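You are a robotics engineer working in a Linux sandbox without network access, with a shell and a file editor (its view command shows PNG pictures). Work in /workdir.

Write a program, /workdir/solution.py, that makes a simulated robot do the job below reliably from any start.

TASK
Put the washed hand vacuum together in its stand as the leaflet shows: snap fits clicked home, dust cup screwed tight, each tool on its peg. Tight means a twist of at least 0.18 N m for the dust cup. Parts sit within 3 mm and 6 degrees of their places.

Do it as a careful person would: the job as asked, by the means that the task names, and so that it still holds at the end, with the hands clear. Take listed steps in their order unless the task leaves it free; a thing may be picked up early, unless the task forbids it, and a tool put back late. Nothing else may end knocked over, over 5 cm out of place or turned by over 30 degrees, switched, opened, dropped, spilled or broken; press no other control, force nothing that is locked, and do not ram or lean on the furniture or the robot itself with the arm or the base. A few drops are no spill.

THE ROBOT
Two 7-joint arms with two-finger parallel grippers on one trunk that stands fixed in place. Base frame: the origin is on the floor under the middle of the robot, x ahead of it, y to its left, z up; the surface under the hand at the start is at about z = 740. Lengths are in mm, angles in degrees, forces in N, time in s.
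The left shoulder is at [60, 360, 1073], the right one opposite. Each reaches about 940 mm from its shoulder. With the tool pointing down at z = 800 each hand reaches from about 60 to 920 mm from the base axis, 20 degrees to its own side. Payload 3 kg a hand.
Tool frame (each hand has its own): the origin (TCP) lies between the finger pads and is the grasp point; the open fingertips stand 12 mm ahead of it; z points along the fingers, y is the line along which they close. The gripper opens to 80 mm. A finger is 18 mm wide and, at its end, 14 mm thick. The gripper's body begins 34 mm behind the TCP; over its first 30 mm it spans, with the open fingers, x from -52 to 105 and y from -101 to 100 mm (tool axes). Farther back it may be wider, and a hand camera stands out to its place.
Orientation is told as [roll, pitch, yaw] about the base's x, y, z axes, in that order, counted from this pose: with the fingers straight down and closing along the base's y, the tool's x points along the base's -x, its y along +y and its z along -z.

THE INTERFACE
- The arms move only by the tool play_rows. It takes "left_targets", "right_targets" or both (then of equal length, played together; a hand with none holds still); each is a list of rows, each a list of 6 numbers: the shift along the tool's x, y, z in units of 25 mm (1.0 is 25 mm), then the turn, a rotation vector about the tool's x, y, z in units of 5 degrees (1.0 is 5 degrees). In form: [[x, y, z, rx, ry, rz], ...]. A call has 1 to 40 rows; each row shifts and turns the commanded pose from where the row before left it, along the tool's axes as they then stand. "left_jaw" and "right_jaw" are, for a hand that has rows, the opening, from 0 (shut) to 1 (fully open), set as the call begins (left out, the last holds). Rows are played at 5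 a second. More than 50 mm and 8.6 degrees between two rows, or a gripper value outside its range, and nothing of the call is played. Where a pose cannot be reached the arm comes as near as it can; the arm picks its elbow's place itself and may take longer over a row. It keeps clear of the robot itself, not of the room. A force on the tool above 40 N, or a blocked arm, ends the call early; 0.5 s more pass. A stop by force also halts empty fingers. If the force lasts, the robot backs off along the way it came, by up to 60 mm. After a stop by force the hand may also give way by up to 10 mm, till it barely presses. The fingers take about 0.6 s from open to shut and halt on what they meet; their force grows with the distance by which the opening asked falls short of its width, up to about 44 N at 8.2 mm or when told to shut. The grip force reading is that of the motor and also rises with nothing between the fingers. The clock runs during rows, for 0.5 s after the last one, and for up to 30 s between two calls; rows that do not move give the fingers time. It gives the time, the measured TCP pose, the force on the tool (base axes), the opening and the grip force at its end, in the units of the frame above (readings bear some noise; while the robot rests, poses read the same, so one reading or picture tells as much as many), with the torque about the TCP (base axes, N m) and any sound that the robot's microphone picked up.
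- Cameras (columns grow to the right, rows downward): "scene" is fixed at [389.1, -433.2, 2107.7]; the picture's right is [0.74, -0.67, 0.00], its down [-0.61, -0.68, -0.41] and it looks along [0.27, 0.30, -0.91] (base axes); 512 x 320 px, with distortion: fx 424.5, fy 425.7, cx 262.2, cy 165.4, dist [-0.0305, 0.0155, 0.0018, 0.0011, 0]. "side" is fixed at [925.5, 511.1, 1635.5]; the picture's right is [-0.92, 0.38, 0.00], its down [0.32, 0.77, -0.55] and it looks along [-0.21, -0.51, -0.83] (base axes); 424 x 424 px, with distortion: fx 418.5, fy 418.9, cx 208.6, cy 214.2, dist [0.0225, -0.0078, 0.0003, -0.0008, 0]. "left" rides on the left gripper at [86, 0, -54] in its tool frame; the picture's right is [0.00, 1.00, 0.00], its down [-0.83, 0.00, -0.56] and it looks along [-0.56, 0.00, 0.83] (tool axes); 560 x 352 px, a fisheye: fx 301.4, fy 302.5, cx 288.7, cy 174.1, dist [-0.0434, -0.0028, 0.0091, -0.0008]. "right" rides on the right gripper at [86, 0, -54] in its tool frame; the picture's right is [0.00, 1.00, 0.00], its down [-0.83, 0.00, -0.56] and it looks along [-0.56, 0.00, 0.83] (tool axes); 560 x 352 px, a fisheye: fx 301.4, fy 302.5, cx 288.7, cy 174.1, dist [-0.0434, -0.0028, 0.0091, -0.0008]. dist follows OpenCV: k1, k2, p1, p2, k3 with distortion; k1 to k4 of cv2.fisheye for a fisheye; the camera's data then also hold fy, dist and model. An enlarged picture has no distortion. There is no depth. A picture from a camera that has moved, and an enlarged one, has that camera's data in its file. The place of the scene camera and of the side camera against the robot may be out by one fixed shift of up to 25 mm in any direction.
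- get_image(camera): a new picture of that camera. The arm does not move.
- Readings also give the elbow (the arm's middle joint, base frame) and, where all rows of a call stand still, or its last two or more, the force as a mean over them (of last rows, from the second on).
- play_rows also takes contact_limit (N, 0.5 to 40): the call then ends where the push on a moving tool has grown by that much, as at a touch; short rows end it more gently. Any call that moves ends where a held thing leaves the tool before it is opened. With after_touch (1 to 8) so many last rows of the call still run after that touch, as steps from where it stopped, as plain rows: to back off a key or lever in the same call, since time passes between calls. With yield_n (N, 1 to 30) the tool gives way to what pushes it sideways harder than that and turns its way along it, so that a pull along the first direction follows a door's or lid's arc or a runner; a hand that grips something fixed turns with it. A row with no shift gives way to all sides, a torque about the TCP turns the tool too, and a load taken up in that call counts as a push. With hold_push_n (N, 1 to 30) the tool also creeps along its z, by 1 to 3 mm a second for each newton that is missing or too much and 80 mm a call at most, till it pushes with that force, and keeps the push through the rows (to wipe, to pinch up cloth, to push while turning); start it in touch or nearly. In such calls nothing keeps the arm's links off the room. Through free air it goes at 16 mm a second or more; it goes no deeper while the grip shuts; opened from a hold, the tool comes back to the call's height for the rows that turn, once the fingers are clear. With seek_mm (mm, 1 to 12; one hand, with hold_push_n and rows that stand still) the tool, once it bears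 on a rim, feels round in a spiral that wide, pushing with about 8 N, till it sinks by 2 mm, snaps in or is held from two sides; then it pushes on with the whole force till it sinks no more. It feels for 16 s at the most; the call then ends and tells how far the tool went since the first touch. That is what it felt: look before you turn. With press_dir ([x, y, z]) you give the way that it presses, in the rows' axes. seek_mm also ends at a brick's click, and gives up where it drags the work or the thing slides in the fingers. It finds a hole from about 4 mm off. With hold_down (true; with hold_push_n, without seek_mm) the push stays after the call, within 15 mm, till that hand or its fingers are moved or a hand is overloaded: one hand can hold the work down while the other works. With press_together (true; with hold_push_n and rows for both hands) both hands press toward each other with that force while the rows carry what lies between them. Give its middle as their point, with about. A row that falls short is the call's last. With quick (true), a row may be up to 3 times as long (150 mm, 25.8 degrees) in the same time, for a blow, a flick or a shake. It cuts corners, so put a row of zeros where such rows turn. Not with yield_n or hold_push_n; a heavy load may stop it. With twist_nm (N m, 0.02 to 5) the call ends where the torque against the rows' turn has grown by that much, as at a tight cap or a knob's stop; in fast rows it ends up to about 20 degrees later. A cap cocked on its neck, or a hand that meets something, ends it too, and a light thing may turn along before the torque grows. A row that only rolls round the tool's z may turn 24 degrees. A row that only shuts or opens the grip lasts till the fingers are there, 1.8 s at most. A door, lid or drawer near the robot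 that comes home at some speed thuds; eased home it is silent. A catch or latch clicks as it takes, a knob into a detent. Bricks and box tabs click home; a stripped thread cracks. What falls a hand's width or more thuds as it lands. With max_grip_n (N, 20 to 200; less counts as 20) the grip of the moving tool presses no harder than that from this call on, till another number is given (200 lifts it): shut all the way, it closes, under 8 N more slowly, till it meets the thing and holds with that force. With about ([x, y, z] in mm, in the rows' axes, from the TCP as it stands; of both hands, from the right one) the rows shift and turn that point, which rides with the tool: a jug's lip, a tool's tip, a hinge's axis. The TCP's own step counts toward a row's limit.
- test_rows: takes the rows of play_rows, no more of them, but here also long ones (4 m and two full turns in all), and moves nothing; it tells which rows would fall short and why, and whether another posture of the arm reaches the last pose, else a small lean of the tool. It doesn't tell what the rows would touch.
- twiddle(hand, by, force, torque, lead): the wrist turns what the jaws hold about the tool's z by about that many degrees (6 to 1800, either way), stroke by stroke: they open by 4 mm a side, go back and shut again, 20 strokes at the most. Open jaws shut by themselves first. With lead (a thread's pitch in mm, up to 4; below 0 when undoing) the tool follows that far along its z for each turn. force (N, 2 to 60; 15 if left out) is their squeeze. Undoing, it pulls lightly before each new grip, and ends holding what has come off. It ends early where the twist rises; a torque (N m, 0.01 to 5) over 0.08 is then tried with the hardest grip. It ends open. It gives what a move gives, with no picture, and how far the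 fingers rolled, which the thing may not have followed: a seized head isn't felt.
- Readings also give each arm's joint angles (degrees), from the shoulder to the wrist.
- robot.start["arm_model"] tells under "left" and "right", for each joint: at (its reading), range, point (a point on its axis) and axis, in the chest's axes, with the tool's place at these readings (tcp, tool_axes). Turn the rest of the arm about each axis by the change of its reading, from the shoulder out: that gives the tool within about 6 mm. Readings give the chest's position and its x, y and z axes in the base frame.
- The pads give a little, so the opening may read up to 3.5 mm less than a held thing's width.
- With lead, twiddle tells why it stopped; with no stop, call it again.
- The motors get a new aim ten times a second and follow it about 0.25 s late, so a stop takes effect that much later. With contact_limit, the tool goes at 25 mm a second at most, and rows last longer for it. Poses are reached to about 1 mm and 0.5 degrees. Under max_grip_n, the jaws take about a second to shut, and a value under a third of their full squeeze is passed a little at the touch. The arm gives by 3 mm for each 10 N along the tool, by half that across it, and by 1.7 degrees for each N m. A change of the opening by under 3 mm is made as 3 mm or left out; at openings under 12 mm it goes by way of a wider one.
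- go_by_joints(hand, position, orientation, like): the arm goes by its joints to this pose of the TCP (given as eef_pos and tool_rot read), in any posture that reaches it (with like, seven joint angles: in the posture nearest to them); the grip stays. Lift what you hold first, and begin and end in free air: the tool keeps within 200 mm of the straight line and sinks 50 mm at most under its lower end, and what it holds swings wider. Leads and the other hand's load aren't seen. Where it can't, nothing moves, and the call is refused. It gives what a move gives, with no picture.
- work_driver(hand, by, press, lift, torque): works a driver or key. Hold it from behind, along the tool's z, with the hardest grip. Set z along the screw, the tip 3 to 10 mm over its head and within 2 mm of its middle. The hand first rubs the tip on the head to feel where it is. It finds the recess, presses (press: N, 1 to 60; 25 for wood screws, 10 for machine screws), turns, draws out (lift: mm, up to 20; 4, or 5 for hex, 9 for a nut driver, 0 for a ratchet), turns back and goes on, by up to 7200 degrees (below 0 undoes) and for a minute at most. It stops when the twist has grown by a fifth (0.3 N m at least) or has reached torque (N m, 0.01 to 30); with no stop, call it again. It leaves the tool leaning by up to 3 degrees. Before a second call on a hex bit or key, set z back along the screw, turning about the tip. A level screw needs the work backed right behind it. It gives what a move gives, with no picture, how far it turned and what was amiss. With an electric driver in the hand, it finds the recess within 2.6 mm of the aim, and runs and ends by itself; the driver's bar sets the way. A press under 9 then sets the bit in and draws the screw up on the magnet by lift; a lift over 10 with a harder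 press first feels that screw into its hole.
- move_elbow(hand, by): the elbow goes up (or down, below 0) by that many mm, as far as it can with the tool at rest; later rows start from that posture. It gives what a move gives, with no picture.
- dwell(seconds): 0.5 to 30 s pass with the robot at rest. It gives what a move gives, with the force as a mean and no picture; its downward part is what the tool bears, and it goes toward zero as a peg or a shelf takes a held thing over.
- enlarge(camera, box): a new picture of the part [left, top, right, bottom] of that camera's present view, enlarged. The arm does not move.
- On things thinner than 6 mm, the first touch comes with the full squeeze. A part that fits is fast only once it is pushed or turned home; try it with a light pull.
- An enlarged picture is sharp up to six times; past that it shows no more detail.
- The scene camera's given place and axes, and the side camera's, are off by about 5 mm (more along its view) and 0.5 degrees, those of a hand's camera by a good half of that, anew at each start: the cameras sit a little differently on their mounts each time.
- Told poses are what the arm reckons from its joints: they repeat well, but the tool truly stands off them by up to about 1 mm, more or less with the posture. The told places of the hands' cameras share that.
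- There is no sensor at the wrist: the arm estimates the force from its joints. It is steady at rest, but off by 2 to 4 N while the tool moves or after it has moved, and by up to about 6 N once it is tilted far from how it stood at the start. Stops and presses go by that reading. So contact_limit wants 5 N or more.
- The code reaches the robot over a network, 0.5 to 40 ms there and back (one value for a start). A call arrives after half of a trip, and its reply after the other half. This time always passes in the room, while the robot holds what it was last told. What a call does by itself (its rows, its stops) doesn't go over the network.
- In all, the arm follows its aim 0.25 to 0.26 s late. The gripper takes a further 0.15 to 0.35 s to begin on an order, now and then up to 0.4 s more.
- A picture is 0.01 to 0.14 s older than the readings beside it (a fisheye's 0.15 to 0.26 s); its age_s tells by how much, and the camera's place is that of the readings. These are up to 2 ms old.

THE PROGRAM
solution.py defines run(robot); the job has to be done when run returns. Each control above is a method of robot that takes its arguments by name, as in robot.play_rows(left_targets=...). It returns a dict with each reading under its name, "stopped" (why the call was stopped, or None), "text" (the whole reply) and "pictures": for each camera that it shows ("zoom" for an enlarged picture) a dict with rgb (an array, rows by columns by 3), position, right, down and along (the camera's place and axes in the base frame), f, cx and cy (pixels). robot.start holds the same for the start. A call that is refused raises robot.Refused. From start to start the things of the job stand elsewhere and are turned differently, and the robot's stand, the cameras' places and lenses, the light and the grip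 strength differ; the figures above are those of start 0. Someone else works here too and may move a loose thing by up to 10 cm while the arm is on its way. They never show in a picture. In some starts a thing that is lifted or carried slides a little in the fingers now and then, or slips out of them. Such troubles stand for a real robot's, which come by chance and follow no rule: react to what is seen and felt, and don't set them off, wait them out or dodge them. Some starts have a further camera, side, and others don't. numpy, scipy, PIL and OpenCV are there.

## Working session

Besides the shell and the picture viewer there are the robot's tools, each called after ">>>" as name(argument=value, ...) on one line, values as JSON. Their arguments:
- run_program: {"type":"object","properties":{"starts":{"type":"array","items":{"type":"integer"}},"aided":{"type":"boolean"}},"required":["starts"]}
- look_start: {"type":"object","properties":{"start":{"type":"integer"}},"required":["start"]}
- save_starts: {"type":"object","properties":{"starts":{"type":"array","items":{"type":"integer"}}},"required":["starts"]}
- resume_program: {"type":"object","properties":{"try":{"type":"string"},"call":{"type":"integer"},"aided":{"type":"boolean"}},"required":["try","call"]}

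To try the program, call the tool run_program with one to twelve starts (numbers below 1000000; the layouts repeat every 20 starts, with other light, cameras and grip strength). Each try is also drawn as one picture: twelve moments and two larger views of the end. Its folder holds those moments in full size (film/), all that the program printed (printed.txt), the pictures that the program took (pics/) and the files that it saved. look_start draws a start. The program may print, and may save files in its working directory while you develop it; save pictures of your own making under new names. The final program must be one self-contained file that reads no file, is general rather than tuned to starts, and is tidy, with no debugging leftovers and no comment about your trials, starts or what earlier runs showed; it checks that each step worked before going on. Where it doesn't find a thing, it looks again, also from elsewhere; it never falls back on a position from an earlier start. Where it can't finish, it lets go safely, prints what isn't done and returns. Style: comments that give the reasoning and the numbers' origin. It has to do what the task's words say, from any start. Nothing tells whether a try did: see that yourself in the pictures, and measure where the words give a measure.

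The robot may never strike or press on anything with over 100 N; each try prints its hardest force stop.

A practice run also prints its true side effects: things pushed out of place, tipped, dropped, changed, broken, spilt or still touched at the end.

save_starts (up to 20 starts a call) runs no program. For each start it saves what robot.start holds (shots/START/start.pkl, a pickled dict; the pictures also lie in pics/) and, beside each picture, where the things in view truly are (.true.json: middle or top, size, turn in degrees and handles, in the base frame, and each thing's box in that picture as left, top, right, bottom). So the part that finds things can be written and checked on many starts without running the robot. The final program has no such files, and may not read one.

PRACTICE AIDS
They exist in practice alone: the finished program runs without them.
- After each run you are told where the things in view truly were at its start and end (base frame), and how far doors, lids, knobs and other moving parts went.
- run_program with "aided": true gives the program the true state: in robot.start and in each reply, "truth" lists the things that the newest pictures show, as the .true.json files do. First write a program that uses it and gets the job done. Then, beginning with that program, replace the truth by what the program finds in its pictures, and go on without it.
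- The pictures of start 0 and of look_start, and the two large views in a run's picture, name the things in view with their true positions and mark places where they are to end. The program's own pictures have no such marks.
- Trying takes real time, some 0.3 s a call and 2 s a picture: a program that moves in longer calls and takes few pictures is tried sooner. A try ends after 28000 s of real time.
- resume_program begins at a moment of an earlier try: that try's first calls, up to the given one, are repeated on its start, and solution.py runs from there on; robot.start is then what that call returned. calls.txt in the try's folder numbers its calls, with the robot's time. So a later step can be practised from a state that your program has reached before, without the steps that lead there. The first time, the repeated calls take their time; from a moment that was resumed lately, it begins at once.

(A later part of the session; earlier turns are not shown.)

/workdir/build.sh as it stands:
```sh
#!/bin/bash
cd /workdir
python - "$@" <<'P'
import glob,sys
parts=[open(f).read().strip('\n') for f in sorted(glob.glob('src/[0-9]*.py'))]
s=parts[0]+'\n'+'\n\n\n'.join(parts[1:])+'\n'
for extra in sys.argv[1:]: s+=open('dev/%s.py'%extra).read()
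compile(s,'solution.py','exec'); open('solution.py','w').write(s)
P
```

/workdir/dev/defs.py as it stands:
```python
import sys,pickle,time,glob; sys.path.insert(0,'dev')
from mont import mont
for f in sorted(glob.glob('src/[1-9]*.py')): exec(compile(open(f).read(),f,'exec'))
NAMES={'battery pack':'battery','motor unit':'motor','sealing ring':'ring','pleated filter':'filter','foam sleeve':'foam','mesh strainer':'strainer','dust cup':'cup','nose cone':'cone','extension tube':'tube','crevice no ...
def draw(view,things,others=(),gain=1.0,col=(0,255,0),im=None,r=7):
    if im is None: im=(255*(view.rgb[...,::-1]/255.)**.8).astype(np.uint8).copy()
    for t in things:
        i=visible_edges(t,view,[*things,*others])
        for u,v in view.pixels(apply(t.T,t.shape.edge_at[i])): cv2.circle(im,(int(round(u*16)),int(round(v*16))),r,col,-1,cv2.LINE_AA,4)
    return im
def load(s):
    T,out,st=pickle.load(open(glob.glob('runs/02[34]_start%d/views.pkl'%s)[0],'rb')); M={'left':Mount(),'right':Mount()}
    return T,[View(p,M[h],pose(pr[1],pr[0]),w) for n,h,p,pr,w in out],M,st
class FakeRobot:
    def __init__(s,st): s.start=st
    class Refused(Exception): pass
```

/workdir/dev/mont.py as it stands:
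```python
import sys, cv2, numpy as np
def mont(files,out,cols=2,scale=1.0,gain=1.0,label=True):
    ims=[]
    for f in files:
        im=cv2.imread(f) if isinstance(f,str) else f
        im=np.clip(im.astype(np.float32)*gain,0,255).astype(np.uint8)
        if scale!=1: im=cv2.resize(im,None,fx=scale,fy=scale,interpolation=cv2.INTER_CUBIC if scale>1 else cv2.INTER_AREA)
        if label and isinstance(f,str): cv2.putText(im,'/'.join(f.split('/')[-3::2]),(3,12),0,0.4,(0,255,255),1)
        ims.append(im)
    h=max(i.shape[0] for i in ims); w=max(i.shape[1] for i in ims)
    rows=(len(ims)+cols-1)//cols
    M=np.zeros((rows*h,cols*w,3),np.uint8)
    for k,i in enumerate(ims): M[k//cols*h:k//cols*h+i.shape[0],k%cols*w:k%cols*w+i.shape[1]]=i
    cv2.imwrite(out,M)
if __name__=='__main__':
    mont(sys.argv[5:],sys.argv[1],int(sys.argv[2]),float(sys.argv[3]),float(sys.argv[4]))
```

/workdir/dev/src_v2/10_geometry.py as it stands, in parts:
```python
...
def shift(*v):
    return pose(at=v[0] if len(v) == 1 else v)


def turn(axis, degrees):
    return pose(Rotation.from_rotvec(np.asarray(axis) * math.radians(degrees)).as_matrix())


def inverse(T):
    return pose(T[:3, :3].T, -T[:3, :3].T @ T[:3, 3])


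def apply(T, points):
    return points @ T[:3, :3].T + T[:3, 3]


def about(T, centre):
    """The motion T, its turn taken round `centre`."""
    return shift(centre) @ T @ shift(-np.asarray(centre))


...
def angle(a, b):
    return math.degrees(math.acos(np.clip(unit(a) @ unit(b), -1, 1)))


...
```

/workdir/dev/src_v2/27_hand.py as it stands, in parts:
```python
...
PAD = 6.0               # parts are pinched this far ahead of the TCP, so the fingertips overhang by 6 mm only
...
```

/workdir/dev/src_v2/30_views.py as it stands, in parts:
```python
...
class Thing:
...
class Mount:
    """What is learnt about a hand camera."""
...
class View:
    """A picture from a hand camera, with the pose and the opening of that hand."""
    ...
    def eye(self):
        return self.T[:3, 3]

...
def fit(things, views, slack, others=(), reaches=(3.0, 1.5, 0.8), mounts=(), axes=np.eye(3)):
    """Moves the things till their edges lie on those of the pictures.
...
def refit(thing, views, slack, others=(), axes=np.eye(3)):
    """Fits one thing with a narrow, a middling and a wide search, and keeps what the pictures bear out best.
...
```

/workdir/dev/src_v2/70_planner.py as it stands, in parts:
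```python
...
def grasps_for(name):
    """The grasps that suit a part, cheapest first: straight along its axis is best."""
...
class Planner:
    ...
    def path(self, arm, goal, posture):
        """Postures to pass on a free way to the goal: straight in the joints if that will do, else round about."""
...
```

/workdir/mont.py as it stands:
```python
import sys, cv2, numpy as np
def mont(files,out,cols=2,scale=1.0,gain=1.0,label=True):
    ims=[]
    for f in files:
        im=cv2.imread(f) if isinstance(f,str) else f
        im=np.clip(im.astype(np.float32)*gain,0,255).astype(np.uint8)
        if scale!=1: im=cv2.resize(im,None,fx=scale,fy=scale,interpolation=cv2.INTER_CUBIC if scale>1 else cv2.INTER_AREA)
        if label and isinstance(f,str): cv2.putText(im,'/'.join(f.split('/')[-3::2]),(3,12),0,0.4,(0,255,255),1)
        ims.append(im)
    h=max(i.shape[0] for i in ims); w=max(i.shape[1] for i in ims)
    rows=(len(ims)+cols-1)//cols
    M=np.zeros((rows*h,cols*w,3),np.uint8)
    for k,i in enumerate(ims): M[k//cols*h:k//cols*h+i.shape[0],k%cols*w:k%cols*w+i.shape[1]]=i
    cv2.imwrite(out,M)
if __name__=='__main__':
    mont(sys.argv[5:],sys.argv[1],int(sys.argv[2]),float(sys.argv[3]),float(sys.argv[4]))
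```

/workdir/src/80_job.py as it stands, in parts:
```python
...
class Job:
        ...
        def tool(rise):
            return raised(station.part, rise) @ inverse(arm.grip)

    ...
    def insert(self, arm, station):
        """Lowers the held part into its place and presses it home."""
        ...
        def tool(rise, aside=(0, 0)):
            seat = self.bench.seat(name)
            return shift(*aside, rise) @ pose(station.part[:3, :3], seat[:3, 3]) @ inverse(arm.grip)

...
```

>>> resume_program(try="057_start1011", call=342, aided=true)

```text
start 1011: the program ran to its end; ended at 548 s after 3 calls; force stops 0; side effects: vac mesh is still touched; picture: runs/065_start1011/film.png
truly, at the start (base frame, mm): battery pack middle [737.0, 225.0, 780.0], turned -88.0 degrees; sealing ring middle [655.0, 123.0, 760.0], turned -88.0 degrees; foam sleeve middle [568.0, 89.0, 764.0], turned 4.0 degrees; mesh strainer middle [564.0, 148.0, 768.0], turned -139.0 degrees; extension tube middle [652.0, -415.0, 796.0], turned 122.0 degrees; crevice nozzle middle [596.0, -356.0, 788.0], turned -122.0 degrees; dusting brush middle [573.0, -426.0, 772.0], turned 75.0 degrees; mattress nozzle middle [538.0, -327.0, 775.0], turned -168.0 degrees; motor unit middle [652.0, 222.0, 787.0], turned -88.0 degrees; pleated filter middle [719.0, 161.0, 758.0], turned 51.0 degrees; dust cup middle [751.0, -385.0, 770.0], turned 72.0 degrees; nose cone middle [736.0, -463.0, 765.0], turned -92.0 degrees; vacuum parts tray middle [653.0, 172.0, 751.0], turned -88.0 degrees; vacuum stand middle [678.0, -130.0, 763.0], turned -90.0 degrees; nozzle tray middle [653.0, -410.0, 745.0], turned -92.0 degrees
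truly, at the end (base frame, mm): battery pack middle [678.0, -35.0, 794.0], turned -103.0 degrees; sealing ring middle [678.0, -35.0, 876.0], turned -103.0 degrees; foam sleeve middle [678.0, -35.0, 906.0], turned -29.0 degrees; mesh strainer middle [678.0, -35.0, 959.0], turned -156.0 degrees; extension tube middle [652.0, -415.0, 796.0], turned 122.0 degrees; crevice nozzle middle [596.0, -356.0, 788.0], turned -122.0 degrees; dusting brush middle [573.0, -426.0, 772.0], turned 75.0 degrees; mattress nozzle middle [538.0, -327.0, 775.0], turned -168.0 degrees; motor unit middle [678.0, -35.0, 859.0], turned -103.0 degrees; pleated filter middle [678.0, -35.0, 908.0], turned 108.0 degrees; dust cup middle [751.0, -385.0, 770.0], turned 72.0 degrees; nose cone middle [736.0, -463.0, 765.0], turned -92.0 degrees; vacuum stand middle [678.0, -130.0, 763.0], turned -90.0 degrees; vacuum parts tray middle [653.0, 172.0, 751.0], turned -88.0 degrees; vacuum leaflet middle [952.0, -215.0, 873.0], turned -91.0 degrees; nozzle tray middle [653.0, -410.0, 745.0], turned -92.0 degrees
left [420.0, 419.8, 1060.0] [0.1, 0.1, 0.1] 79.9 0.0
right [682.3, -31.2, 977.9] [-0.5, 17.0, 29.4] 38.5 29.9
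right [{'name': 'foam sleeve', 'centre': [678.0, -35.0, 906.0], 'size': [33.0, 33.0, 36.0], 'yaw': -29.0, 'tilt': 0, 'foot_top_z': [888.0, 924.0]}, {'name': 'mesh strainer', 'centre': [678.0, -35.0, 959.0], 'size': [39.0, 39.0, 45.0], 'yaw': -156.0, 'tilt': 14, 'foot_top_z': [931.0, 986.0]}]
scene [{'name': 'foam sleeve', 'centre': [678.0, -35.0, 906.0], 'size': [33.0, 33.0, 36.0], 'yaw': -29.0, 'tilt': 0, 'foot_top_z': [888.0, 924.0]}, {'name': 'mesh strainer', 'centre': [678.0, -35.0, 959.0], 'size': [39.0, 39.0, 45.0], 'yaw': -156.0, 'tilt': 14, 'foot_top_z': [931.0, 986.0]}]
```

```bash
cd /workdir && ./build.sh && cat dev/debug.py dev/fits.py; ls dev; cat runs/057_start1014/pics/306_zoom.json
```

```text
# ---- debug ----
import time as _time, traceback as _tb, pickle as _pk
_NAMES={'battery pack':'battery','motor unit':'motor','sealing ring':'ring','pleated filter':'filter','foam sleeve':'foam','mesh strainer':'strainer','dust cup':'cup','nose cone':'cone','extension tube':'tube','crevice nozzle':'crevice','dusting brush':'brush','mattress nozzle':'mattress','vacuum stand':'stand'}
_truth={}; _n=[0,0]; _f=[None]; _job=[None]
def _log(*a):
    if _f[0] is None: _f[0]=open('log.txt','w')
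    print(*a,file=_f[0],flush=True)
def _r(v,d=1): return np.round(np.asarray(v,float),d).tolist()
_call=Link.call
def _dcall(self,control,**a):
    _n[0]+=1
    try: r=_call(self,control,**a)
    except Trouble as e: _log(_n[0],control,'REFUSED',e,a); raise
    for t in r.get('truth') or []: _truth[_NAMES.get(t['name'])]=t
    if 'left_eef_pos' in r:
        h=a.get('hand') or ('left' if 'left_targets' in a else 'right')
        extra=[l for l in r['text'].split('\n') if l.startswith('heard')]
        _log(_n[0],control[:4],h[0],'n%d'%len(a.get(h+'_targets',[])),r[h+'_eef_pos'],_r(r[h+'_tool_rot'],1),'F',r[h+'_wrist_force'],'Tz',r[h+'_torque'][2],'w',r[h+'_gripper_width'],r[h+'_grip_force'],(r['stopped'] or '')[:110],*extra, *([_r(np.array(r[h+'_joint angles'])-a['like'],0)] if 'like' in a and np.abs(np.array(r[h+'_joint angles'])-a['like']).max()>5 else []))
    return r
Link.call=_dcall
_refit=refit
def refit(thing,views,slack,others=(),axes=np.eye(3)):
    T0=thing.T; c0=thing.centre
    share=_refit(thing,views,slack,others,axes); _n[1]+=1
    t=_truth.get(thing.name)
    _log('   fit',_n[1],thing.name,'share %.2f'%share,'at',_r(thing.centre),'tilt %.1f'%angle(thing.axis,Z),'moved',_r(thing.centre-c0),'%.1f deg'%apart(T0,thing.T)[1],*(['| truth',_r(t['centre'],0),t['tilt'],'err',_r(thing.centre-t['centre'])] if t else []))
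    v=views[-1]; im=(255*(v.rgb[...,::-1]/255.)**.7).astype(np.uint8).copy()
    for u,w in v.pixels(apply(thing.T,thing.shape.edge_at[visible_edges(thing,v,others)]))[::2]: cv2.circle(im,(int(round(u*16)),int(round(w*16))),12,(0,255,0),-1,cv2.LINE_AA,4)
    cv2.putText(im,'%d %s %.2f'%(_n[1],thing.name,share),(5,20),0,.7,(0,255,255),2)
    cv2.imwrite('fit%03d.jpg'%_n[1],im)
    _pk.dump((thing.name,T0,thing.T,[(cv2.imencode('.png',v.rgb)[1],{k:x for k,x in v.picture.items() if k!='rgb'},v.mount.T,v.tool,v.opening) for v in views],slack,[(o.name,o.T) for o in others if o is not thing],axes,t),open('fit%03d.pkl'%_n[1],'wb'))
    return share
def _wrap(name):
    f=getattr(Job,name)
    def g(self,*a,**k):
        _job[0]=self
        _log('>>',name,*[x if isinstance(x,str) else x.side for x in a if isinstance(x,(str,Arm))],*['%s cost %.1f rise %d %d grasp %s'%(x.name,x.cost,x.source.rise,x.target.rise,_r(np.r_[x.grasp.T[:3,3],x.grasp.T[:3,2]],2)) for x in a if isinstance(x,Move)],'cpu %.0f'%_time.process_time())
        try: r=f(self,*a,**k)
        except Trouble as e: _log('!! TROUBLE in',name,e); raise
        if isinstance(r,(bool,np.bool_)): _log('<<',name,r)
        if name=='survey':
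            for n,t in self.bench.things.items(): _log('   map',n,_r(t.centre),round(angle(t.axis,Z)),*([_r(t.centre-_truth[n]['centre'])] if n in _truth else []))
        if name in('survey','install','screw_cup'):
            _pk.dump((_n[0],{k:(t.name,t.T) for k,t in self.bench.things.items()},self.bench.seated,[a.mount.T for a in self.arms],(self.tight,self.bench.screwed,self.link.sounds)),open('state%04d.pkl'%_n[0],'wb'))
        return r
    setattr(Job,name,g)
for _m in 'survey check_ends check_seated search secure take put_down insert press tamp install screw_cup recover shove'.split(): _wrap(_m)
import sys,pickle,glob,re
sys.path.insert(0,'/workdir/dev')
from defs import *
def load(path):
    name,T0,T,vs,slack,others,axes,t=pickle.load(open(path,'rb'))
    views=[]
    for png,pic,m,tool,op in vs:
        mo=Mount(); mo.T=m
        views.append(View(dict(pic,rgb=cv2.imdecode(png,1)),mo,tool,op))
    return dict(name=name,T0=T0,T=T,views=views,slack=slack,others=[Thing(*o) for o in others],axes=axes,truth=t)
G.pkl
Ra.pkl
Rb.pkl
a.txt
b.txt
band.py
base0.py
chaos.py
chk.py
col.py
debug.py
defs.py
e1.py
e2.py
e3.py
e4.py
e5.py
e6.py
ed.py
ends.py
exp.py
final_v1.py
final_v2.py
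fits.py
map100.pkl
map101.pkl
map102.pkl
map103.pkl
map104.pkl
map105.pkl
map106.pkl
map107.pkl
map108.pkl
map109.pkl
map110.pkl
map111.pkl
map112.pkl
map113.pkl
map114.pkl
map115.pkl
map116.pkl
map117.pkl
map118.pkl
map119.pkl
mc1.txt
mc2.txt
meas.py
meas2.py
meas3.py
meas4.py
meas5.py
mem.py
mont.py
outlines.py
p1.py
p2.py
p3.py
p4.py
p5.py
p6.py
p7.py
p8.py
p9.py
r1.py
r2.py
r3.py
r4.py
r5.py
refine.py
resume.py
rf.py
ringlog.py
ringonly.py
rv.py
s1.py
s10.py
s11.py
s12.py
s13.py
s14.py
s15.py
s2.py
s3.py
s4.py
s5.py
s6.py
s7.py
s8.py
s9.py
scale.py
scale2.py
seq.py
soft.py
sq.py
src_v1
src_v2
stats.py
t_kin.py
tilts.py
tmpdefs.py
twin.py
v1.py
where.py
white.py
{"position": [581.4, 300.3, 969.3], "right": [0.2622, 0.965, 0.0026], "down": [0.7986, -0.2184, 0.5609], "along": [0.5419, -0.1449, -0.8279], "f": 829.0, "cx": 280.6, "cy": 22.2, "age_s": 0.159}
```

```bash
cd /workdir && cat src/20_solids.py src/27_hand.py; sed -n 1,200p src/35_finder.py
```

```text
# ======================================================================================
# Shapes
# ======================================================================================

class Solid:
    """A turned body round the z axis.

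    The outline is a closed list of (radius, height, paint), running up the outside and down the
    inside; the paint is that of the band that begins there. Two more numbers in a row pull that
    section apart along x and y into a rounded rectangle (flat nozzles, plates).
    """
    CELL, PAD = 0.25, 8.0       # grid and border of the distance map of the section

    def __init__(self, outline, at=(0, 0, 0), spacing=1.5):
        self.at, self.spacing = np.array(at, float), spacing
        self.rows = np.array([(r, z, *(more or (0, 0))) for r, z, _, *more in outline], float)
        self.paints = [row[2] for row in outline]
        r, z = self.rows[:, 0], self.rows[:, 1]
        self.floor = z.min() - self.PAD
        size = np.array([z.max() + self.PAD - self.floor, r.max() + 2 * self.PAD]) / self.CELL
        mask = np.zeros(size.astype(int) + 1, np.uint8)
        # The section is drawn across the axis, so that the axis doesn't count as a surface.
        corners = np.c_[np.where(r > 0, r + self.PAD, 0), z - self.floor] / self.CELL
        cv2.fillPoly(mask, [np.round(corners).astype(np.int32)], 1)
        outside, inside = (cv2.distanceTransform(m, cv2.DIST_L2, 5) for m in (1 - mask, mask))
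        self.section = (outside - np.maximum(inside - 1, 0)) * self.CELL
        outer = self.rows[r > 0]
        self.stretch = outer[np.argsort(outer[:, 1], kind="stable")][:, 1:] if outer[:, 2:].any() else None

    def distance(self, points):
        """Distance of points from the surface, below zero inside."""
        x, y, z = np.moveaxis(points - self.at, -1, 0)
        if self.stretch is not None:
            heights, along_x, along_y = self.stretch.T
            x = np.maximum(np.abs(x) - np.interp(z, heights, along_x), 0)
            y = np.maximum(np.abs(y) - np.interp(z, heights, along_y), 0)
        row, col = (z - self.floor) / self.CELL, (np.hypot(x, y) + self.PAD) / self.CELL
        i, j = np.clip(row, 0, self.section.shape[0] - 1), np.minimum(col, self.section.shape[1] - 1)
        near = self.section[(i + 0.5).astype(int), (j + 0.5).astype(int)]
        beyond = np.hypot(row - i, col - j) * self.CELL
        return np.where(beyond > 0, np.maximum(np.hypot(near, beyond), near + 0.8 * beyond), near)

    def surface(self):
        """Samples a fine mesh. Gives two lists of batches of points.

        On its edges: place, tangent, the normals of the two faces that meet there, and whether that is a
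        crease or a change of paint. On its faces: place, normal, paint and area.
        """
        spacing, quarter = self.spacing, np.linspace(0, 90, 13)
        phi = np.radians(np.concatenate([quarter + 90 * k for k in range(4)]))
        corner = np.repeat([[1, 1], [-1, 1], [-1, -1], [1, -1]], len(quarter), axis=0)
        ray = np.c_[np.cos(phi), np.sin(phi)]
        mesh = np.array([np.c_[r * ray + corner * (max(ex, 1e-3), max(ey, 1e-3)), np.full(len(phi), z)]
                         for r, z, ex, ey in self.rows]) + self.at
        round_ = np.roll(mesh, -1, 1) - mesh
        up = np.roll(mesh, -1, 0) - mesh
        normal = unit(np.cross(unit(round_) + unit(np.roll(round_, -1, 0)), up + np.roll(up, -1, 1)))
        edges, faces = [], []
        for i, (r, *_) in enumerate(self.rows):
            if r > 0:
                length = np.r_[0, np.cumsum(np.linalg.norm(round_[i], axis=1))]
                s = np.arange(spacing / 2, length[-1], spacing)
                k = np.searchsorted(length, s) - 1
                tangent = unit(round_[i, k])
                sharp = (np.sum(normal[i, k] * normal[i - 1, k], 1) < math.cos(math.radians(28))) \
                    | (self.paints[i] != self.paints[i - 1])
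                edges.append((mesh[i, k] + tangent * (s - length[k])[:, None], tangent, normal[i, k], normal[i - 1, k], sharp))
            if r > 0 or self.rows[(i + 1) % len(self.rows), 0] > 0:
                count = math.ceil(np.linalg.norm(up[i], axis=1).max() / spacing)
                for share in (np.arange(count) + 0.5) / count:
                    points = mesh[i] + share * up[i]
                    edges.append((points, unit(up[i]), normal[i], np.roll(normal[i], 1, 0), np.zeros(len(phi), bool)))
                    for part in np.arange(0.5, 8) / 8:
                        faces.append((points + part * (round_[i] + share * (np.roll(up[i], -1, 0) - up[i])),
                                      normal[i], np.full(len(phi), list(PAINTS).index(self.paints[i])),
                                      np.linalg.norm(round_[i] * (1 - share) + round_[(i + 1) % len(mesh)] * share, axis=1)
                                      * np.linalg.norm(up[i], axis=1) / count))
        return edges, faces


class Shape:
    """One or more solids that make up a thing."""

    def __init__(self, *solids):
        self.solids = solids
        edges, faces = (itertools.chain(*batches) for batches in zip(*(solid.surface() for solid in solids)))
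        self.edge_at, self.tangent, self.normal_a, self.normal_b, self.sharp = map(np.concatenate, zip(*edges))
        at, normal, paint, area = map(np.concatenate, zip(*faces))
        # 1200 points spread by area serve for colours and for clearances.
        pick = np.searchsorted(np.cumsum(area) / area.sum(), np.random.default_rng(0).random(1200))
        self.skin, self.skin_normal, self.skin_paint = at[pick], normal[pick], paint[pick]
        low, high = self.edge_at.min(0), self.edge_at.max(0)
        self.middle, self.height = (low + high) / 2, high[2]
        self.bound = np.linalg.norm(self.edge_at - self.middle, axis=1).max()
        radii = np.hypot(*self.edge_at[:, :2].T)
        self.radius = radii.max()
        widest = self.edge_at[radii > 0.9 * self.radius, 2]
        self.belly = (widest.min() + widest.max()) / 2 * Z      # the middle of its body, without any neck
        self.round = len(solids) == 1 and solids[0].stretch is None
        self.sketches = {}

    def distance(self, points):
        return np.min([s.distance(points) for s in self.solids], axis=0)

    def blocks(self, points, eye):
        """Which of the points the shape hides from the eye (all in its own frame)."""
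        ray = unit(eye - points)
        along = np.sum((self.middle - points) * ray, 1)
        half = np.sqrt(np.maximum(self.bound ** 2 - np.sum((self.middle - points) ** 2, 1) + along ** 2, 0))
        go, stop = np.maximum(along - half, 0.8), np.minimum(along + half, np.linalg.norm(eye - points, axis=1))
        hidden = np.zeros(len(points), bool)
        live = np.flatnonzero(go < stop)
        while len(live):
            gap = self.distance(points[live] + go[live, None] * ray[live])
            hidden[live[gap < -0.2]] = True
            go[live] += np.maximum(0.8 * gap, 1.0)
            live = live[(gap >= -0.2) & (go[live] < stop[live])]
        return hidden

    def edges_seen_from(self, eye):
        """Indices of the edge points that show: outlines, creases and changes of paint."""
        sight = eye - self.edge_at
        a, b = np.sum(sight * self.normal_a, 1) > 0, np.sum(sight * self.normal_b, 1) > 0
        index = np.flatnonzero((a != b) | (self.sharp & a))
        return index[~self.blocks(self.edge_at[index], eye)]

    def skin_seen_from(self, eye):
        facing = np.sum(unit(eye - self.skin) * self.skin_normal, 1)
        index = np.flatnonzero(facing > 0.35)
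        return index[~self.blocks(self.skin[index], eye)]

    def sketch(self, direction):
        """A few edge points and skin points that show from about this direction, for the coarse search."""
        key = tuple(np.round(4 * unit(direction)))
        if key not in self.sketches:
            eye = self.middle + 400 * unit(np.array(key))
            edges = np.random.default_rng(0).permutation(self.edges_seen_from(eye))
            self.sketches[key] = edges[:60], self.skin_seen_from(eye)[:30]
        return self.sketches[key]

    def grounded(self, T):
        """The shape turned by T, with its middle over the origin and its lowest point at height 0."""
        return shift(*-apply(T, self.middle)[:2], -(self.edge_at @ T[2, :3]).min()) @ T

    def rests(self):
        """The ways the shape can rest on a flat top, standing first."""
        rests, weight = [], self.skin.mean(0)
        for roll in (0,) if self.round else (0, 90):
            turns = [turn(Y, tilt) @ turn(Z, roll) for tilt in range(0, 181, 2)]
            height = np.array([((weight - self.edge_at) @ T[2, :3]).max() for T in turns])
            lowest = np.flatnonzero(height <= minimum_filter(height, 9, mode="mirror"))
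            rests += [self.grounded(turns[k]) for k in lowest if roll == 0 or 0 < k < len(turns) - 1]
        return rests

    def slants(self):
        """Poses between those, for when it is propped on something."""
        return [self.grounded(turn(Y, tilt)) for tilt in (22, 45, 68, 112, 135, 158)]
# ======================================================================================
# The hand's own shape, in its tool frame
# ======================================================================================

DOWN = pose(np.diag([-1.0, 1.0, -1.0]))     # the tool at roll, pitch and yaw zero
PAD = 6.0               # parts are pinched this far ahead of the TCP, so the fingertips overhang by 6 mm only
CAMERA = np.array([86.0, 0, -54])
MOUNT_SLACK = np.array([3, 3, 5, 0.006, 0.006, 0.006])      # a hand camera's told error: mm, then radians

# Boxes as [low corner, high corner]: the palm, a bracket, the camera and its rod.
BODY_BOXES = np.array([[[-22, -101, -108], [22, 101, -34]], [[-52, -17, -82], [-22, 17, -44]],
                       [[72, -15, -82], [110, 15, -44]], [[22, -8, -98], [80, 8, -64]]], float)
# One finger from its pad's face outward: it grows wider and thicker toward the palm.
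FINGER_BOXES = np.array([[[-9, 0, -6.5], [9, 14, 12]], [[-10.5, 3, -22], [10.5, 22, -6.5]],
                         [[-13, 3, -34], [13, 27, -22]]], float)
# Balls as (x, y, z, radius) for the wrist. The arms are mirror images, so its bump is on both sides here.
WRIST_BALLS = np.array([[0, 0, -125, 48], [-38, 38, -128, 36], [-38, -38, -128, 36], [0, 0, -170, 52], [0, 0, -215, 52]])


def finger_boxes(opening):
    one = FINGER_BOXES + (0, opening / 2, 0)
    return np.concatenate([one, np.sort(one * (1, -1, 1), axis=1)])


def box_balls(boxes, spacing, margin):
    """Small balls all over the boxes' faces; their radius is the distance to keep."""
    balls = []
    for low, high in boxes:
        marks = [np.linspace(a, b, math.ceil((b - a) / spacing) + 1) for a, b in zip(low, high)]
        grid = np.stack(np.meshgrid(*marks), -1).reshape(-1, 3)
        faces = grid[np.any(np.isclose(grid, low) | np.isclose(grid, high), 1)]
        balls.append(np.c_[faces, np.full(len(faces), margin)])
    return np.concatenate(balls)


@functools.lru_cache(maxsize=None)
def hand_balls(opening):
    """The whole hand. Parts are known to about 1 mm; the body, far from the pinch, gets more room."""
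    return np.concatenate([box_balls(finger_boxes(opening), 6, 1.2), box_balls(BODY_BOXES, 11, 5),
                           WRIST_BALLS + (0, 0, 0, 5)])


def placed(balls, poses):
    """Balls given in the tool frame, at each of the tool's poses."""
    centres = balls[:, :3] @ poses[:, :3, :3].transpose(0, 2, 1) + poses[:, None, :3, 3]
    return np.concatenate([centres, np.broadcast_to(balls[:, 3:], (*centres.shape[:2], 1))], 2)


def gaps(balls, others):
    """The room between each of the balls and each of the others."""
    return np.linalg.norm(balls[..., None, :3] - others[:, :3], axis=-1) - balls[..., 3:] - others[:, 3]


def raised(T, mm):
    return shift(0, 0, mm) @ T


# ======================================================================================
# Finding things anywhere on the table
# ======================================================================================

class Plan:
    """A view redrawn as if its camera looked straight down.

    In such a picture, moving a thing over the table shifts each of its points in proportion, so a
    whole grid of places can be tried at once. Its layers hold the evidence (below zero: against) for
    edges in 8 directions and for each paint; where the view shows nothing they are zero.
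    """
    HALF = 420      # mm round the spot under the camera; farther out the view is too slanted

    def __init__(self, view, step):
        self.view, self.eye, self.cell = view, view.eye, step / 3
        marks = np.arange(-self.HALF, self.HALF, self.cell)
        self.size = len(marks)
        spots = np.dstack(np.broadcast_arrays(self.eye[0] + marks[:, None], self.eye[1] + marks, TABLE_Z)).astype(np.float32)
        uv = view.pixels(spots).astype(np.float32)
        shown = view.shows(spots[::3, ::3].reshape(-1, 3)).reshape(spots[::3, ::3].shape[:2])
        shown = cv2.erode(cv2.resize(shown.astype(np.uint8), uv.shape[:2]), np.ones((5, 5)), borderValue=0)
        dx, dy = np.gradient(view.tones(uv, 1.0 if self.cell < 2 else 2.0), axis=(0, 1))
        xx, xy, yy = ((a * b).mean(2) for a, b in ((dx, dx), (dx, dy), (dy, dy)))
        # Strong edges saturate, and a step counts for less where there are steps all round it.
        level = xx + yy + cv2.GaussianBlur(xx + yy, (0, 0), 3) / 2 + 1.5 ** 2
        self.layers = np.zeros((8 + len(PAINTS), self.size, self.size), np.int8)
        for k, direction in enumerate(np.arange(8) * np.pi / 8):      # of the edge; the step runs across it
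            across = (yy - xx) * math.cos(2 * direction) - 2 * xy * math.sin(2 * direction)
            match = np.maximum(across, 0) ** 3 / (xx + yy + 1e-3) ** 2 / level
            self.layers[k] = 150 * cv2.GaussianBlur(cv2.dilate(match, np.ones((3, 3))), (0, 0), 0.8) - 45
        for k, paint in enumerate(view.paints(), 8):
            self.layers[k] = cv2.remap(paint, uv, None, cv2.INTER_NEAREST) - 55
        self.layers *= shown > 0

    def evidence(self, shape, T, offsets):
        """How well the shape fits at T, moved by each of the offsets in x (rows) and in y (columns)."""
        edges, skin = shape.sketch(apply(inverse(T), self.eye) - shape.middle)
        sight = apply(T, np.concatenate([shape.edge_at[edges], shape.skin[skin]])) - self.eye
        tangent = shape.tangent[edges] @ T[:3, :3].T
        along = tangent[:, :2] - sight[:len(edges), :2] * (tangent[:, 2] / sight[:len(edges), 2])[:, None]
        layer = np.concatenate([np.round(np.arctan2(along[:, 1], along[:, 0]) * 8 / np.pi).astype(int) % 8,
                                8 + shape.skin_paint[skin]])
        zoom = ((TABLE_Z - self.eye[2]) / self.cell / sight[:, 2])[:, None, None]
        index = np.clip((sight[:, :2, None] + offsets) * zoom + self.HALF / self.cell + 0.5, 0, self.size - 1).astype(np.int32)
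        rows = (layer[:, None].astype(np.int32) * self.size + index[:, 0]) * self.size
        return self.layers.take(rows[:, :, None] + index[:, 1, None, :]).sum(0, dtype=np.int32) / (100 * len(layer))


def surface_under(spots, supports):
    """Height of the table, of a tray's floor or of the stand's plate under these spots."""
    height = np.full(spots.shape[:-1], TABLE_Z, float)
    for support in supports:
        inside = support.distance(np.concatenate([spots[..., :2], np.full((*height.shape, 1), TABLE_Z + 3)], -1)) < 0
        height[inside] = TABLE_Z + FLOORS[support.name]
    return height


def all_headings(shape, rests, step):
    """The rests at headings so close that the thing's ends are never out by much more than `step`."""
    poses = []
    for rest in rests:
        upright = abs(rest[2, 2]) > 0.999
        reach = shape.radius if upright else shape.bound
        count = 1 if upright and shape.round else 2 * math.ceil(math.pi * reach / (2.6 * step))
        poses += [turn(Z, 360 * k / count) @ rest for k in range(count)]
    return poses


def in_work_area(spots):
    low, high = np.transpose(WORK_AREA)
    return np.all((spots[..., :2] > low) & (spots[..., :2] < high), -1)


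def candidates(name, poses, plans, count, supports=(), possible=in_work_area):
    """The likeliest places of a thing, from trying each of the poses on a grid over the table."""
    shape, step = SHAPES[name], 3 * plans[0].cell
    offsets = step * (np.arange(18) - 8.5)
    found = []
    for x, y in itertools.product(*(np.arange(low + 9 * step, high + 9 * step, 18 * step) for low, high in IN_REACH)):
        middle = np.array([x, y, TABLE_Z + 30.0])
        near = [p for p in plans if np.hypot(*(middle - p.eye)[:2]) < Plan.HALF - 80
                and p.view.within(p.view.pixels(middle), -30)]
        spots = np.dstack(np.broadcast_arrays(x + offsets[:, None], y + offsets))
        floor = surface_under(spots, supports)
        allowed = possible(np.dstack([spots, floor]))
        levels = [(z, allowed & (floor == z)) for z in np.unique(floor[allowed])]
        if name == "ring":
            levels += [(z + BOSS_SEAT, there) for z, there in levels]
        for (z, there), T in itertools.product(levels if near else (), poses):
            score = sum(p.evidence(shape, shift(x, y, z) @ T, offsets) for p in near) / math.sqrt(len(near)) - 9 * ~there
            best = np.unravel_index(np.argmax(score), score.shape)
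            found.append((score[best], Thing(name, shift(*spots[best], z) @ T)))
    kept = []
    for _, thing in sorted(found, key=lambda item: -item[0]):
        if all(np.linalg.norm(thing.centre - k.centre) > 4 * step or apart(thing.T, k.T)[1] > 50 for k in kept):
            kept.append(thing)
        if len(kept) == count:
            break
    return kept


def best_views(thing, views, count=4):
    """The nearest views that show the thing."""
    showing = [v for v in views if v.shows(thing.skin[:40]).mean() > (0.6 if thing.name in PARTS else 0.2)
               and np.linalg.norm(v.eye - thing.centre) < SIGHT + thing.shape.bound]
    return sorted(showing, key=lambda v: np.linalg.norm(v.eye - thing.centre))[:count]


def colour_match(thing, views, others):
    matches = [np.zeros(1)]
    for view in views:
        index = thing.shape.skin_seen_from(apply(inverse(thing.T), view.eye))[:80]
        index = index[view.shows(apply(thing.T, thing.shape.skin[index]), [o for o in others if o is not thing])]
        u, v = np.round(view.pixels(apply(thing.T, thing.shape.skin[index]))).astype(int).T
        matches.append(view.paints()[thing.shape.skin_paint[index], v, u] / 100)
    return np.concatenate(matches).mean()


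def plausible(thing, view, others):
    """A factor (0 to 1) on the share of edges that a close view bears out.

    The parts are alike in outline but not in colour: the right one matches by 0.2 even in the hand's
    shadow, a wrong one by about half of that. And a few edges prove nothing.
    """
    return min(colour_match(thing, [view], others) / 0.2, 1) * min(len(visible_edges(thing, view, others)) / 80, 1)


def wrong_end(thing, view, others):
    """The filter's two ends differ only in the hole. Tells whether the one in view belies the pose."""
    foot_in_view = apply(inverse(thing.T), view.eye)[2] < thing.shape.middle[2]
    disc = np.array([(r * math.cos(a), r * math.sin(a), 1) for r in range(2, 10) for a in np.arange(48) * np.pi / 24])
    points = apply(thing.T, disc * (1, 1, 0 if foot_in_view else thing.shape.height))
    seen = view.shows(points, others)
    if seen.mean() < 0.5:
        raise Trouble("the filter's end is hidden")
    tones = view.tones(view.pixels(points[None, seen]), 2.0)[0].mean(1)
    # The shut end is evenly shaded to within 0.7 %. The hole upsets that by 3 % even in shadow.
    uneven = np.median(np.abs(tones - disc[seen] @ np.linalg.lstsq(disc[seen], tones, rcond=None)[0]))
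    return (uneven > 1.5) != foot_in_view


def resting_slack(thing, mm):
    """What may be unknown about a thing that rests on something: mostly its place and its heading."""
    # What lies may lie across a rim. For the flat ring, only a close look can tell.
    if abs(thing.axis[2]) < 0.99 or thing.name == "ring" and mm <= 1:
        return mm, mm, mm ** 2 / 6 + 0.1, 2, 2, 3 * mm
    return mm, mm, 0.2, 0.1, 0.1, 0.01 if thing.shape.round else 120 * mm / max(thing.shape.radius, 20)
```

```bash
cd /workdir && cat dev/defs.py; export OMP_NUM_THREADS=1 OPENBLAS_NUM_THREADS=1; cat > dev/t1.py <<'P'
import glob,pickle,sys,collections
sys.path.insert(0,'dev')
from defs import *
D=collections.defaultdict(list)
for f in sorted(glob.glob('runs/0[45]*/fit*.pkl')):
    name,T0,T,vs,slack,others,axes,t=pickle.load(open(f,'rb'))
    if tuple(slack)==(1,0.3,1,0.5,2.5,0.5) and t:
        D[name].append((f,angle(T[:3,2],Z),t['tilt'],np.linalg.norm(Thing(name,T).centre-t['centre'])))
pickle.dump(dict(D),open('dev/inhand.pkl','wb'))
for n,L in D.items():
    e=np.array([abs(a-b) for _,a,b,_ in L]); p=np.array([x[3] for x in L])
    print(n,len(L),'tilt err p50 %.1f p90 %.1f p97 %.1f'%tuple(np.percentile(e,[50,90,97])),'>4:',(e>4).sum(),'pos p50 %.1f p90 %.1f'%tuple(np.percentile(p,[50,90])))
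for x in D['strainer']:
    if abs(x[1]-x[2])>3: print(x)
P
python dev/t1.py
```

```text
import sys,pickle,time,glob; sys.path.insert(0,'dev')
from mont import mont
for f in sorted(glob.glob('src/[1-9]*.py')): exec(compile(open(f).read(),f,'exec'))
NAMES={'battery pack':'battery','motor unit':'motor','sealing ring':'ring','pleated filter':'filter','foam sleeve':'foam','mesh strainer':'strainer','dust cup':'cup','nose cone':'cone','extension tube':'tube','crevice nozzle':'crevice','dusting brush':'brush','mattress nozzle':'mattress','vacuum stand':'stand','vacuum parts tray':'tray','nozzle tray':'tray'}
def draw(view,things,others=(),gain=1.0,col=(0,255,0),im=None,r=7):
    if im is None: im=(255*(view.rgb[...,::-1]/255.)**.8).astype(np.uint8).copy()
    for t in things:
        i=visible_edges(t,view,[*things,*others])
        for u,v in view.pixels(apply(t.T,t.shape.edge_at[i])): cv2.circle(im,(int(round(u*16)),int(round(v*16))),r,col,-1,cv2.LINE_AA,4)
    return im
def load(s):
    T,out,st=pickle.load(open(glob.glob('runs/02[34]_start%d/views.pkl'%s)[0],'rb')); M={'left':Mount(),'right':Mount()}
    return T,[View(p,M[h],pose(pr[1],pr[0]),w) for n,h,p,pr,w in out],M,st
class FakeRobot:
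    def __init__(s,st): s.start=st
    class Refused(Exception): pass
battery 170 tilt err p50 0.4 p90 0.8 p97 0.9 >4: 3 pos p50 1.2 p90 2.2
motor 163 tilt err p50 0.2 p90 0.8 p97 1.0 >4: 1 pos p50 1.3 p90 2.4
ring 264 tilt err p50 0.6 p90 178.8 p97 179.8 >4: 81 pos p50 1.5 p90 126.1
filter 109 tilt err p50 0.3 p90 174.6 p97 176.9 >4: 13 pos p50 1.3 p90 4.6
foam 111 tilt err p50 0.3 p90 14.5 p97 83.9 >4: 12 pos p50 1.5 p90 2.8
strainer 79 tilt err p50 0.2 p90 0.4 p97 0.5 >4: 0 pos p50 1.4 p90 2.2
cup 75 tilt err p50 0.2 p90 0.7 p97 0.8 >4: 0 pos p50 1.2 p90 1.8
cone 73 tilt err p50 0.3 p90 0.4 p97 0.5 >4: 0 pos p50 1.1 p90 1.8
mattress 80 tilt err p50 0.3 p90 0.5 p97 0.7 >4: 0 pos p50 1.3 p90 1.9
brush 72 tilt err p50 0.2 p90 0.4 p97 0.5 >4: 0 pos p50 1.1 p90 1.5
crevice 82 tilt err p50 0.3 p90 0.8 p97 1.4 >4: 0 pos p50 1.1 p90 1.8
tube 75 tilt err p50 0.4 p90 1.0 p97 1.4 >4: 0 pos p50 1.2 p90 1.6
```

```bash
cd /workdir && export OMP_NUM_THREADS=1 OPENBLAS_NUM_THREADS=1; cat > dev/t2.py <<'P'
import glob,pickle,sys,json
sys.path.insert(0,'dev')
from defs import *
def view(run,pic,side,opening,dbg):
    st=pickle.load(open(sorted(glob.glob('runs/%s/state*.pkl'%dbg))[0],'rb'))
    mo=Mount(); mo.T=st[3][side=='right']
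    p=json.load(open('runs/%s/pics/%s.json'%(run,pic))); p['rgb']=cv2.imread('runs/%s/pics/%s.png'%(run,pic))[...,::-1]
    v=View(p,mo,np.eye(4),opening)
    # camera in tool from a debug fit
    for f in sorted(glob.glob('runs/%s/fit*.pkl'%dbg)):
        name,T0,T,vs,*_=pickle.load(open(f,'rb'))
        if np.allclose(vs[0][2],mo.T):
            w=View(dict(vs[0][1],rgb=p['rgb']),mo,vs[0][3],0); C=inverse(vs[0][3])@w.told; break
    v.tool=v.told@inverse(C)
    return v
if __name__=='__main__':
  ims=[]
  for run,dbg,side,pics in (('057_start1014','058_start1014','left',['306_zoom','310_zoom','321_zoom']),('057_start1011','058_start1011','right',['372_zoom','376_zoom','379_zoom','384_zoom','391_zoom'])):
    grip=inverse(grasps_for('strainer')[0].T)
    for pic in pics:
        v=view(run,pic,side,38.4,dbg)
        axes,pads,guesses=v.tool[:3,:3],apply(v.tool,PAD*Z),[]
        for slide,swivel in itertools.product((0,10),(0,-20,20)):
            ld=Thing('strainer',shift(0,0,-slide)@about(turn(axes[:,1],swivel),pads)@v.tool@grip)
            s=refit(ld,[v],(1,0.3,1,0.5,2.5,0.5),[],axes); g=inverse(v.tool)@ld.T
            print('  ',slide,swivel,'%.2f'%s,np.round(apply(g,ld.shape.middle),1),'%.1f'%angle(g[:3,2],-Z))
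            guesses.append((s,ld.T))
        s,T=guesses[0] if guesses[0][0]>0.45 else max(guesses,key=lambda g:g[0])
        grip=inverse(v.tool)@T
        print(run,pic,'tool',np.round(v.tool[:3,3],1),'lean %.1f'%angle(v.tool[:3,2],-Z),'share %.2f'%s)
        im=draw(v,[Thing('strainer',T)],r=14); draw(v,[Thing('strainer',max(guesses,key=lambda g:g[0])[1])],im=im,col=(0,0,255),r=10); ims.append(im)
  mont(ims[:2]+ims[3:7],'v/m.png',3,0.8)
P
python dev/t2.py
```

```text
   0 0 0.62 [-4.5  0.2 23.2] 8.9
   0 -20 0.64 [-6.4  0.4 19.3] 34.3
   0 20 0.67 [-8.6  0.6 23.7] 9.2
   10 0 0.69 [-1.9  0.4 21.6] 20.1
   10 -20 0.65 [-4.1  0.3 21.6] 25.0
   10 20 0.49 [-7.1  0.3 31.1] 2.3
057_start1014 306_zoom tool [663.5 278.1 916.4] lean 0.1 share 0.62
   0 0 0.73 [-2.2  0.7 21.9] 18.1
   0 -20 0.62 [-8.6  0.4 20.3] 29.9
   0 20 0.68 [-3.5  0.7 22.7] 8.6
   10 0 0.71 [-2.1  0.7 21.9] 18.6
   10 -20 0.61 [-11.4   0.1  30.5] 28.8
   10 20 0.40 [-2.3  0.3 33.6] 10.6
057_start1014 310_zoom tool [ 777.5  115.4 1005.4] lean 8.8 share 0.73
   0 0 0.73 [-2.2  0.7 21.9] 18.3
   0 -20 0.62 [-5.9  0.7 19. ] 37.6
   0 20 0.76 [ 1.9  0.7 20. ] 5.2
   10 0 0.65 [-5.4  0.8 31.1] 19.5
   10 -20 0.66 [-7.2  0.9 19.1] 35.5
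   10 20 0.53 [-1.5  0.6 29.7] 5.6
057_start1014 321_zoom tool [669.  277.  919.7] lean 17.8 share 0.73
   0 0 0.64 [-4.4  0.8 23.1] 8.2
   0 -20 0.57 [-4.1 -0.1 17.6] 17.4
   0 20 0.59 [-7.2  0.8 22.5] 10.0
   10 0 0.70 [-2.   0.9 22.1] 19.5
   10 -20 0.67 [-5.5  1.  23.3] 24.7
   10 20 0.47 [-17.5   0.6  46.1] 11.2
057_start1011 372_zoom tool [564.1 149.8 915.6] lean 0.3 share 0.64
   0 0 0.71 [-1.4  0.9 21.9] 17.0
   0 -20 0.63 [-8.6  1.  20.9] 30.6
   0 20 0.67 [-3.   0.9 22.5] 7.7
   10 0 0.59 [-6.3  1.  32.5] 12.4
   10 -20 0.60 [-11.4   0.9  30.7] 28.6
   10 20 0.44 [-1.4  1.2 33.4] 12.4
057_start1011 376_zoom tool [ 677.2  -34.8 1006.4] lean 8.7 share 0.71
   0 0 0.73 [-1.1  1.1 21.7] 16.8
   0 -20 0.66 [-6.   1.1 19.9] 36.6
   0 20 0.71 [-0.8  1.  21.4] 16.5
   10 0 0.72 [-2.2  1.2 22.2] 18.0
   10 -20 0.65 [-10.2   1.1  22.7] 36.8
   10 20 0.50 [ 0.9  1.  31.3] 1.8
057_start1011 379_zoom tool [682.7 -31.7 977.8] lean 17.0 share 0.73
   0 0 0.73 [-1.   1.1 20.6] 19.5
   0 -20 0.68 [-6.   0.7 20.8] 35.3
   0 20 0.73 [-1.2  1.  20.5] 17.8
   10 0 0.64 [-5.8  1.1 30.5] 21.7
   10 -20 0.63 [-9.2  1.2 30.4] 35.9
   10 20 0.52 [-0.9  0.8 32.3] 2.5
057_start1011 384_zoom tool [682.5 -31.3 977.8] lean 17.0 share 0.73
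   0 0 0.73 [-0.9  1.1 20.3] 19.7
   0 -20 0.65 [-5.5  0.8 18.8] 38.0
   0 20 0.70 [ 1.4  1.  19.3] 9.1
   10 0 0.66 [-5.7  1.  30. ] 22.4
   10 -20 0.65 [-8.6  1.2 20.5] 36.6
   10 20 0.67 [-10.7   0.3  34.2] 19.2
057_start1011 391_zoom tool [568.9 153.2 917.5] lean 20.0 share 0.73
```

View /workdir/v/m.png

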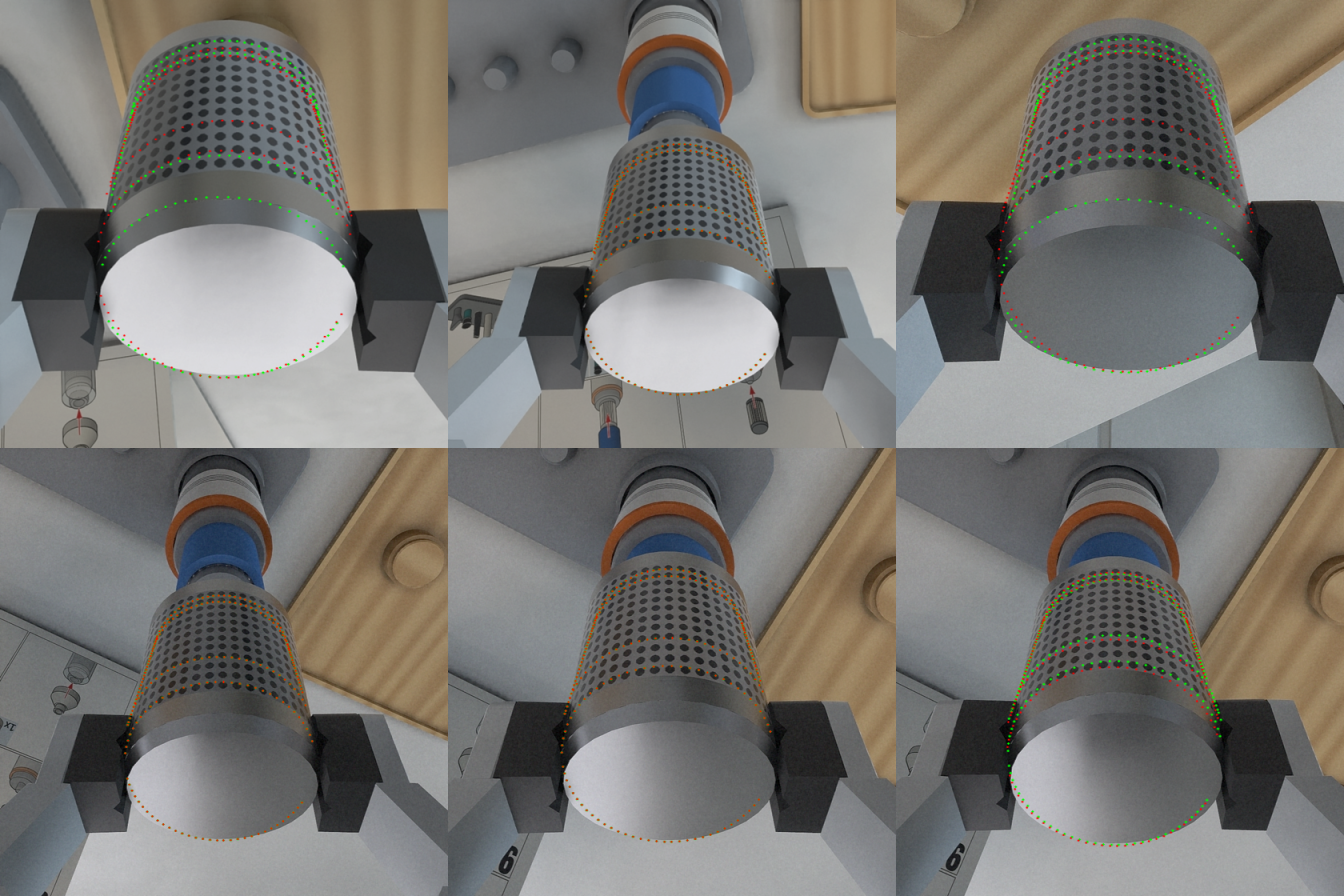

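```bash
cd /workdir && export OMP_NUM_THREADS=1 OPENBLAS_NUM_THREADS=1; cat > dev/t3.py <<'P'
import glob,pickle,sys,json
sys.path.insert(0,'dev')
from defs import *
from t2 import view
ims=[]
for run,dbg,side,pics in (('057_start1014','058_start1014','left',['306_zoom','310_zoom','321_zoom']),('057_start1011','058_start1011','right',['372_zoom','376_zoom','384_zoom'])):
    grip=inverse(grasps_for('strainer')[0].T)
    for pic in pics:
        v=view(run,pic,side,38.4,dbg); axes=v.tool[:3,:3]; out=[]
        for slide in np.arange(0,12,1.):
            ld=Thing('strainer',v.tool@shift(0,0,slide)@grip)
            s,=fit([ld],[v],[(1,0.3,1,0.5,2.5,0.5)],[],(1.5,.8,.8),axes=axes); g=inverse(v.tool)@ld.T
            out.append((s,slide,np.round(apply(g,ld.shape.middle),1),round(angle(g[:3,2],-Z),1),ld.T))
        print(pic,' '.join('%.2f'%o[0] for o in out),max(out,key=lambda o:o[0])[1:4])
        ims.append(draw(v,[Thing('strainer',max(out,key=lambda o:o[0])[4])],r=14))
mont(ims,'v/m.png',3,0.6)
from fits import load
D=pickle.load(open('dev/inhand.pkl','rb'))
for n,L in D.items():
    S=[]
    for f,*_ in L[::max(1,len(L)//40)]:
        d=load(f); t=Thing(n,d['T']); S.append(fit([t],d['views'],[d['slack']],d['others'],(0.8,),axes=d['axes'])[0])
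    print(n,np.round(np.percentile(S,[0,10,50,90,100]),2))
P
python dev/t3.py
```

```text
306_zoom 0.51 0.49 0.80 0.80 0.79 0.78 0.56 0.45 0.46 0.46 0.44 0.52 (np.float64(2.0), array([ 0.7,  0.6, 20.3]), 0.3)
310_zoom 0.55 0.53 0.77 0.77 0.76 0.76 0.53 0.53 0.49 0.49 0.46 0.54 (np.float64(2.0), array([ 0.6,  0.7, 20.3]), 0.3)
321_zoom 0.53 0.48 0.82 0.81 0.81 0.80 0.60 0.60 0.51 0.52 0.46 0.54 (np.float64(2.0), array([ 0.7,  0.6, 20.3]), 0.3)
372_zoom 0.50 0.49 0.57 0.72 0.71 0.51 0.54 0.54 0.42 0.40 0.40 0.46 (np.float64(3.0), array([ 0.9,  0.8, 20.3]), 0.1)
376_zoom 0.46 0.48 0.56 0.61 0.59 0.54 0.56 0.54 0.48 0.44 0.45 0.53 (np.float64(3.0), array([ 0.7,  0.6, 20.4]), 0.4)
384_zoom 0.45 0.57 0.59 0.69 0.68 0.54 0.43 0.50 0.51 0.52 0.38 0.38 (np.float64(3.0), array([ 0.1,  0.7, 20. ]), 3.2)
battery [0.3  0.77 0.81 0.84 0.86]
motor [0.57 0.7  0.8  0.89 0.91]
ring [0.05 0.24 0.85 0.89 0.92]
filter [0.56 0.6  0.73 0.79 0.85]
foam [0.17 0.55 0.78 0.88 0.93]
strainer [0.68 0.74 0.8  0.83 0.85]
cup [0.59 0.67 0.75 0.81 0.85]
cone [0.54 0.57 0.65 0.72 0.75]
mattress [0.56 0.62 0.79 0.85 0.91]
brush [0.76 0.79 0.83 0.87 0.91]
crevice [0.67 0.78 0.84 0.93 0.96]
tube [0.7  0.74 0.82 0.86 0.9 ]
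```

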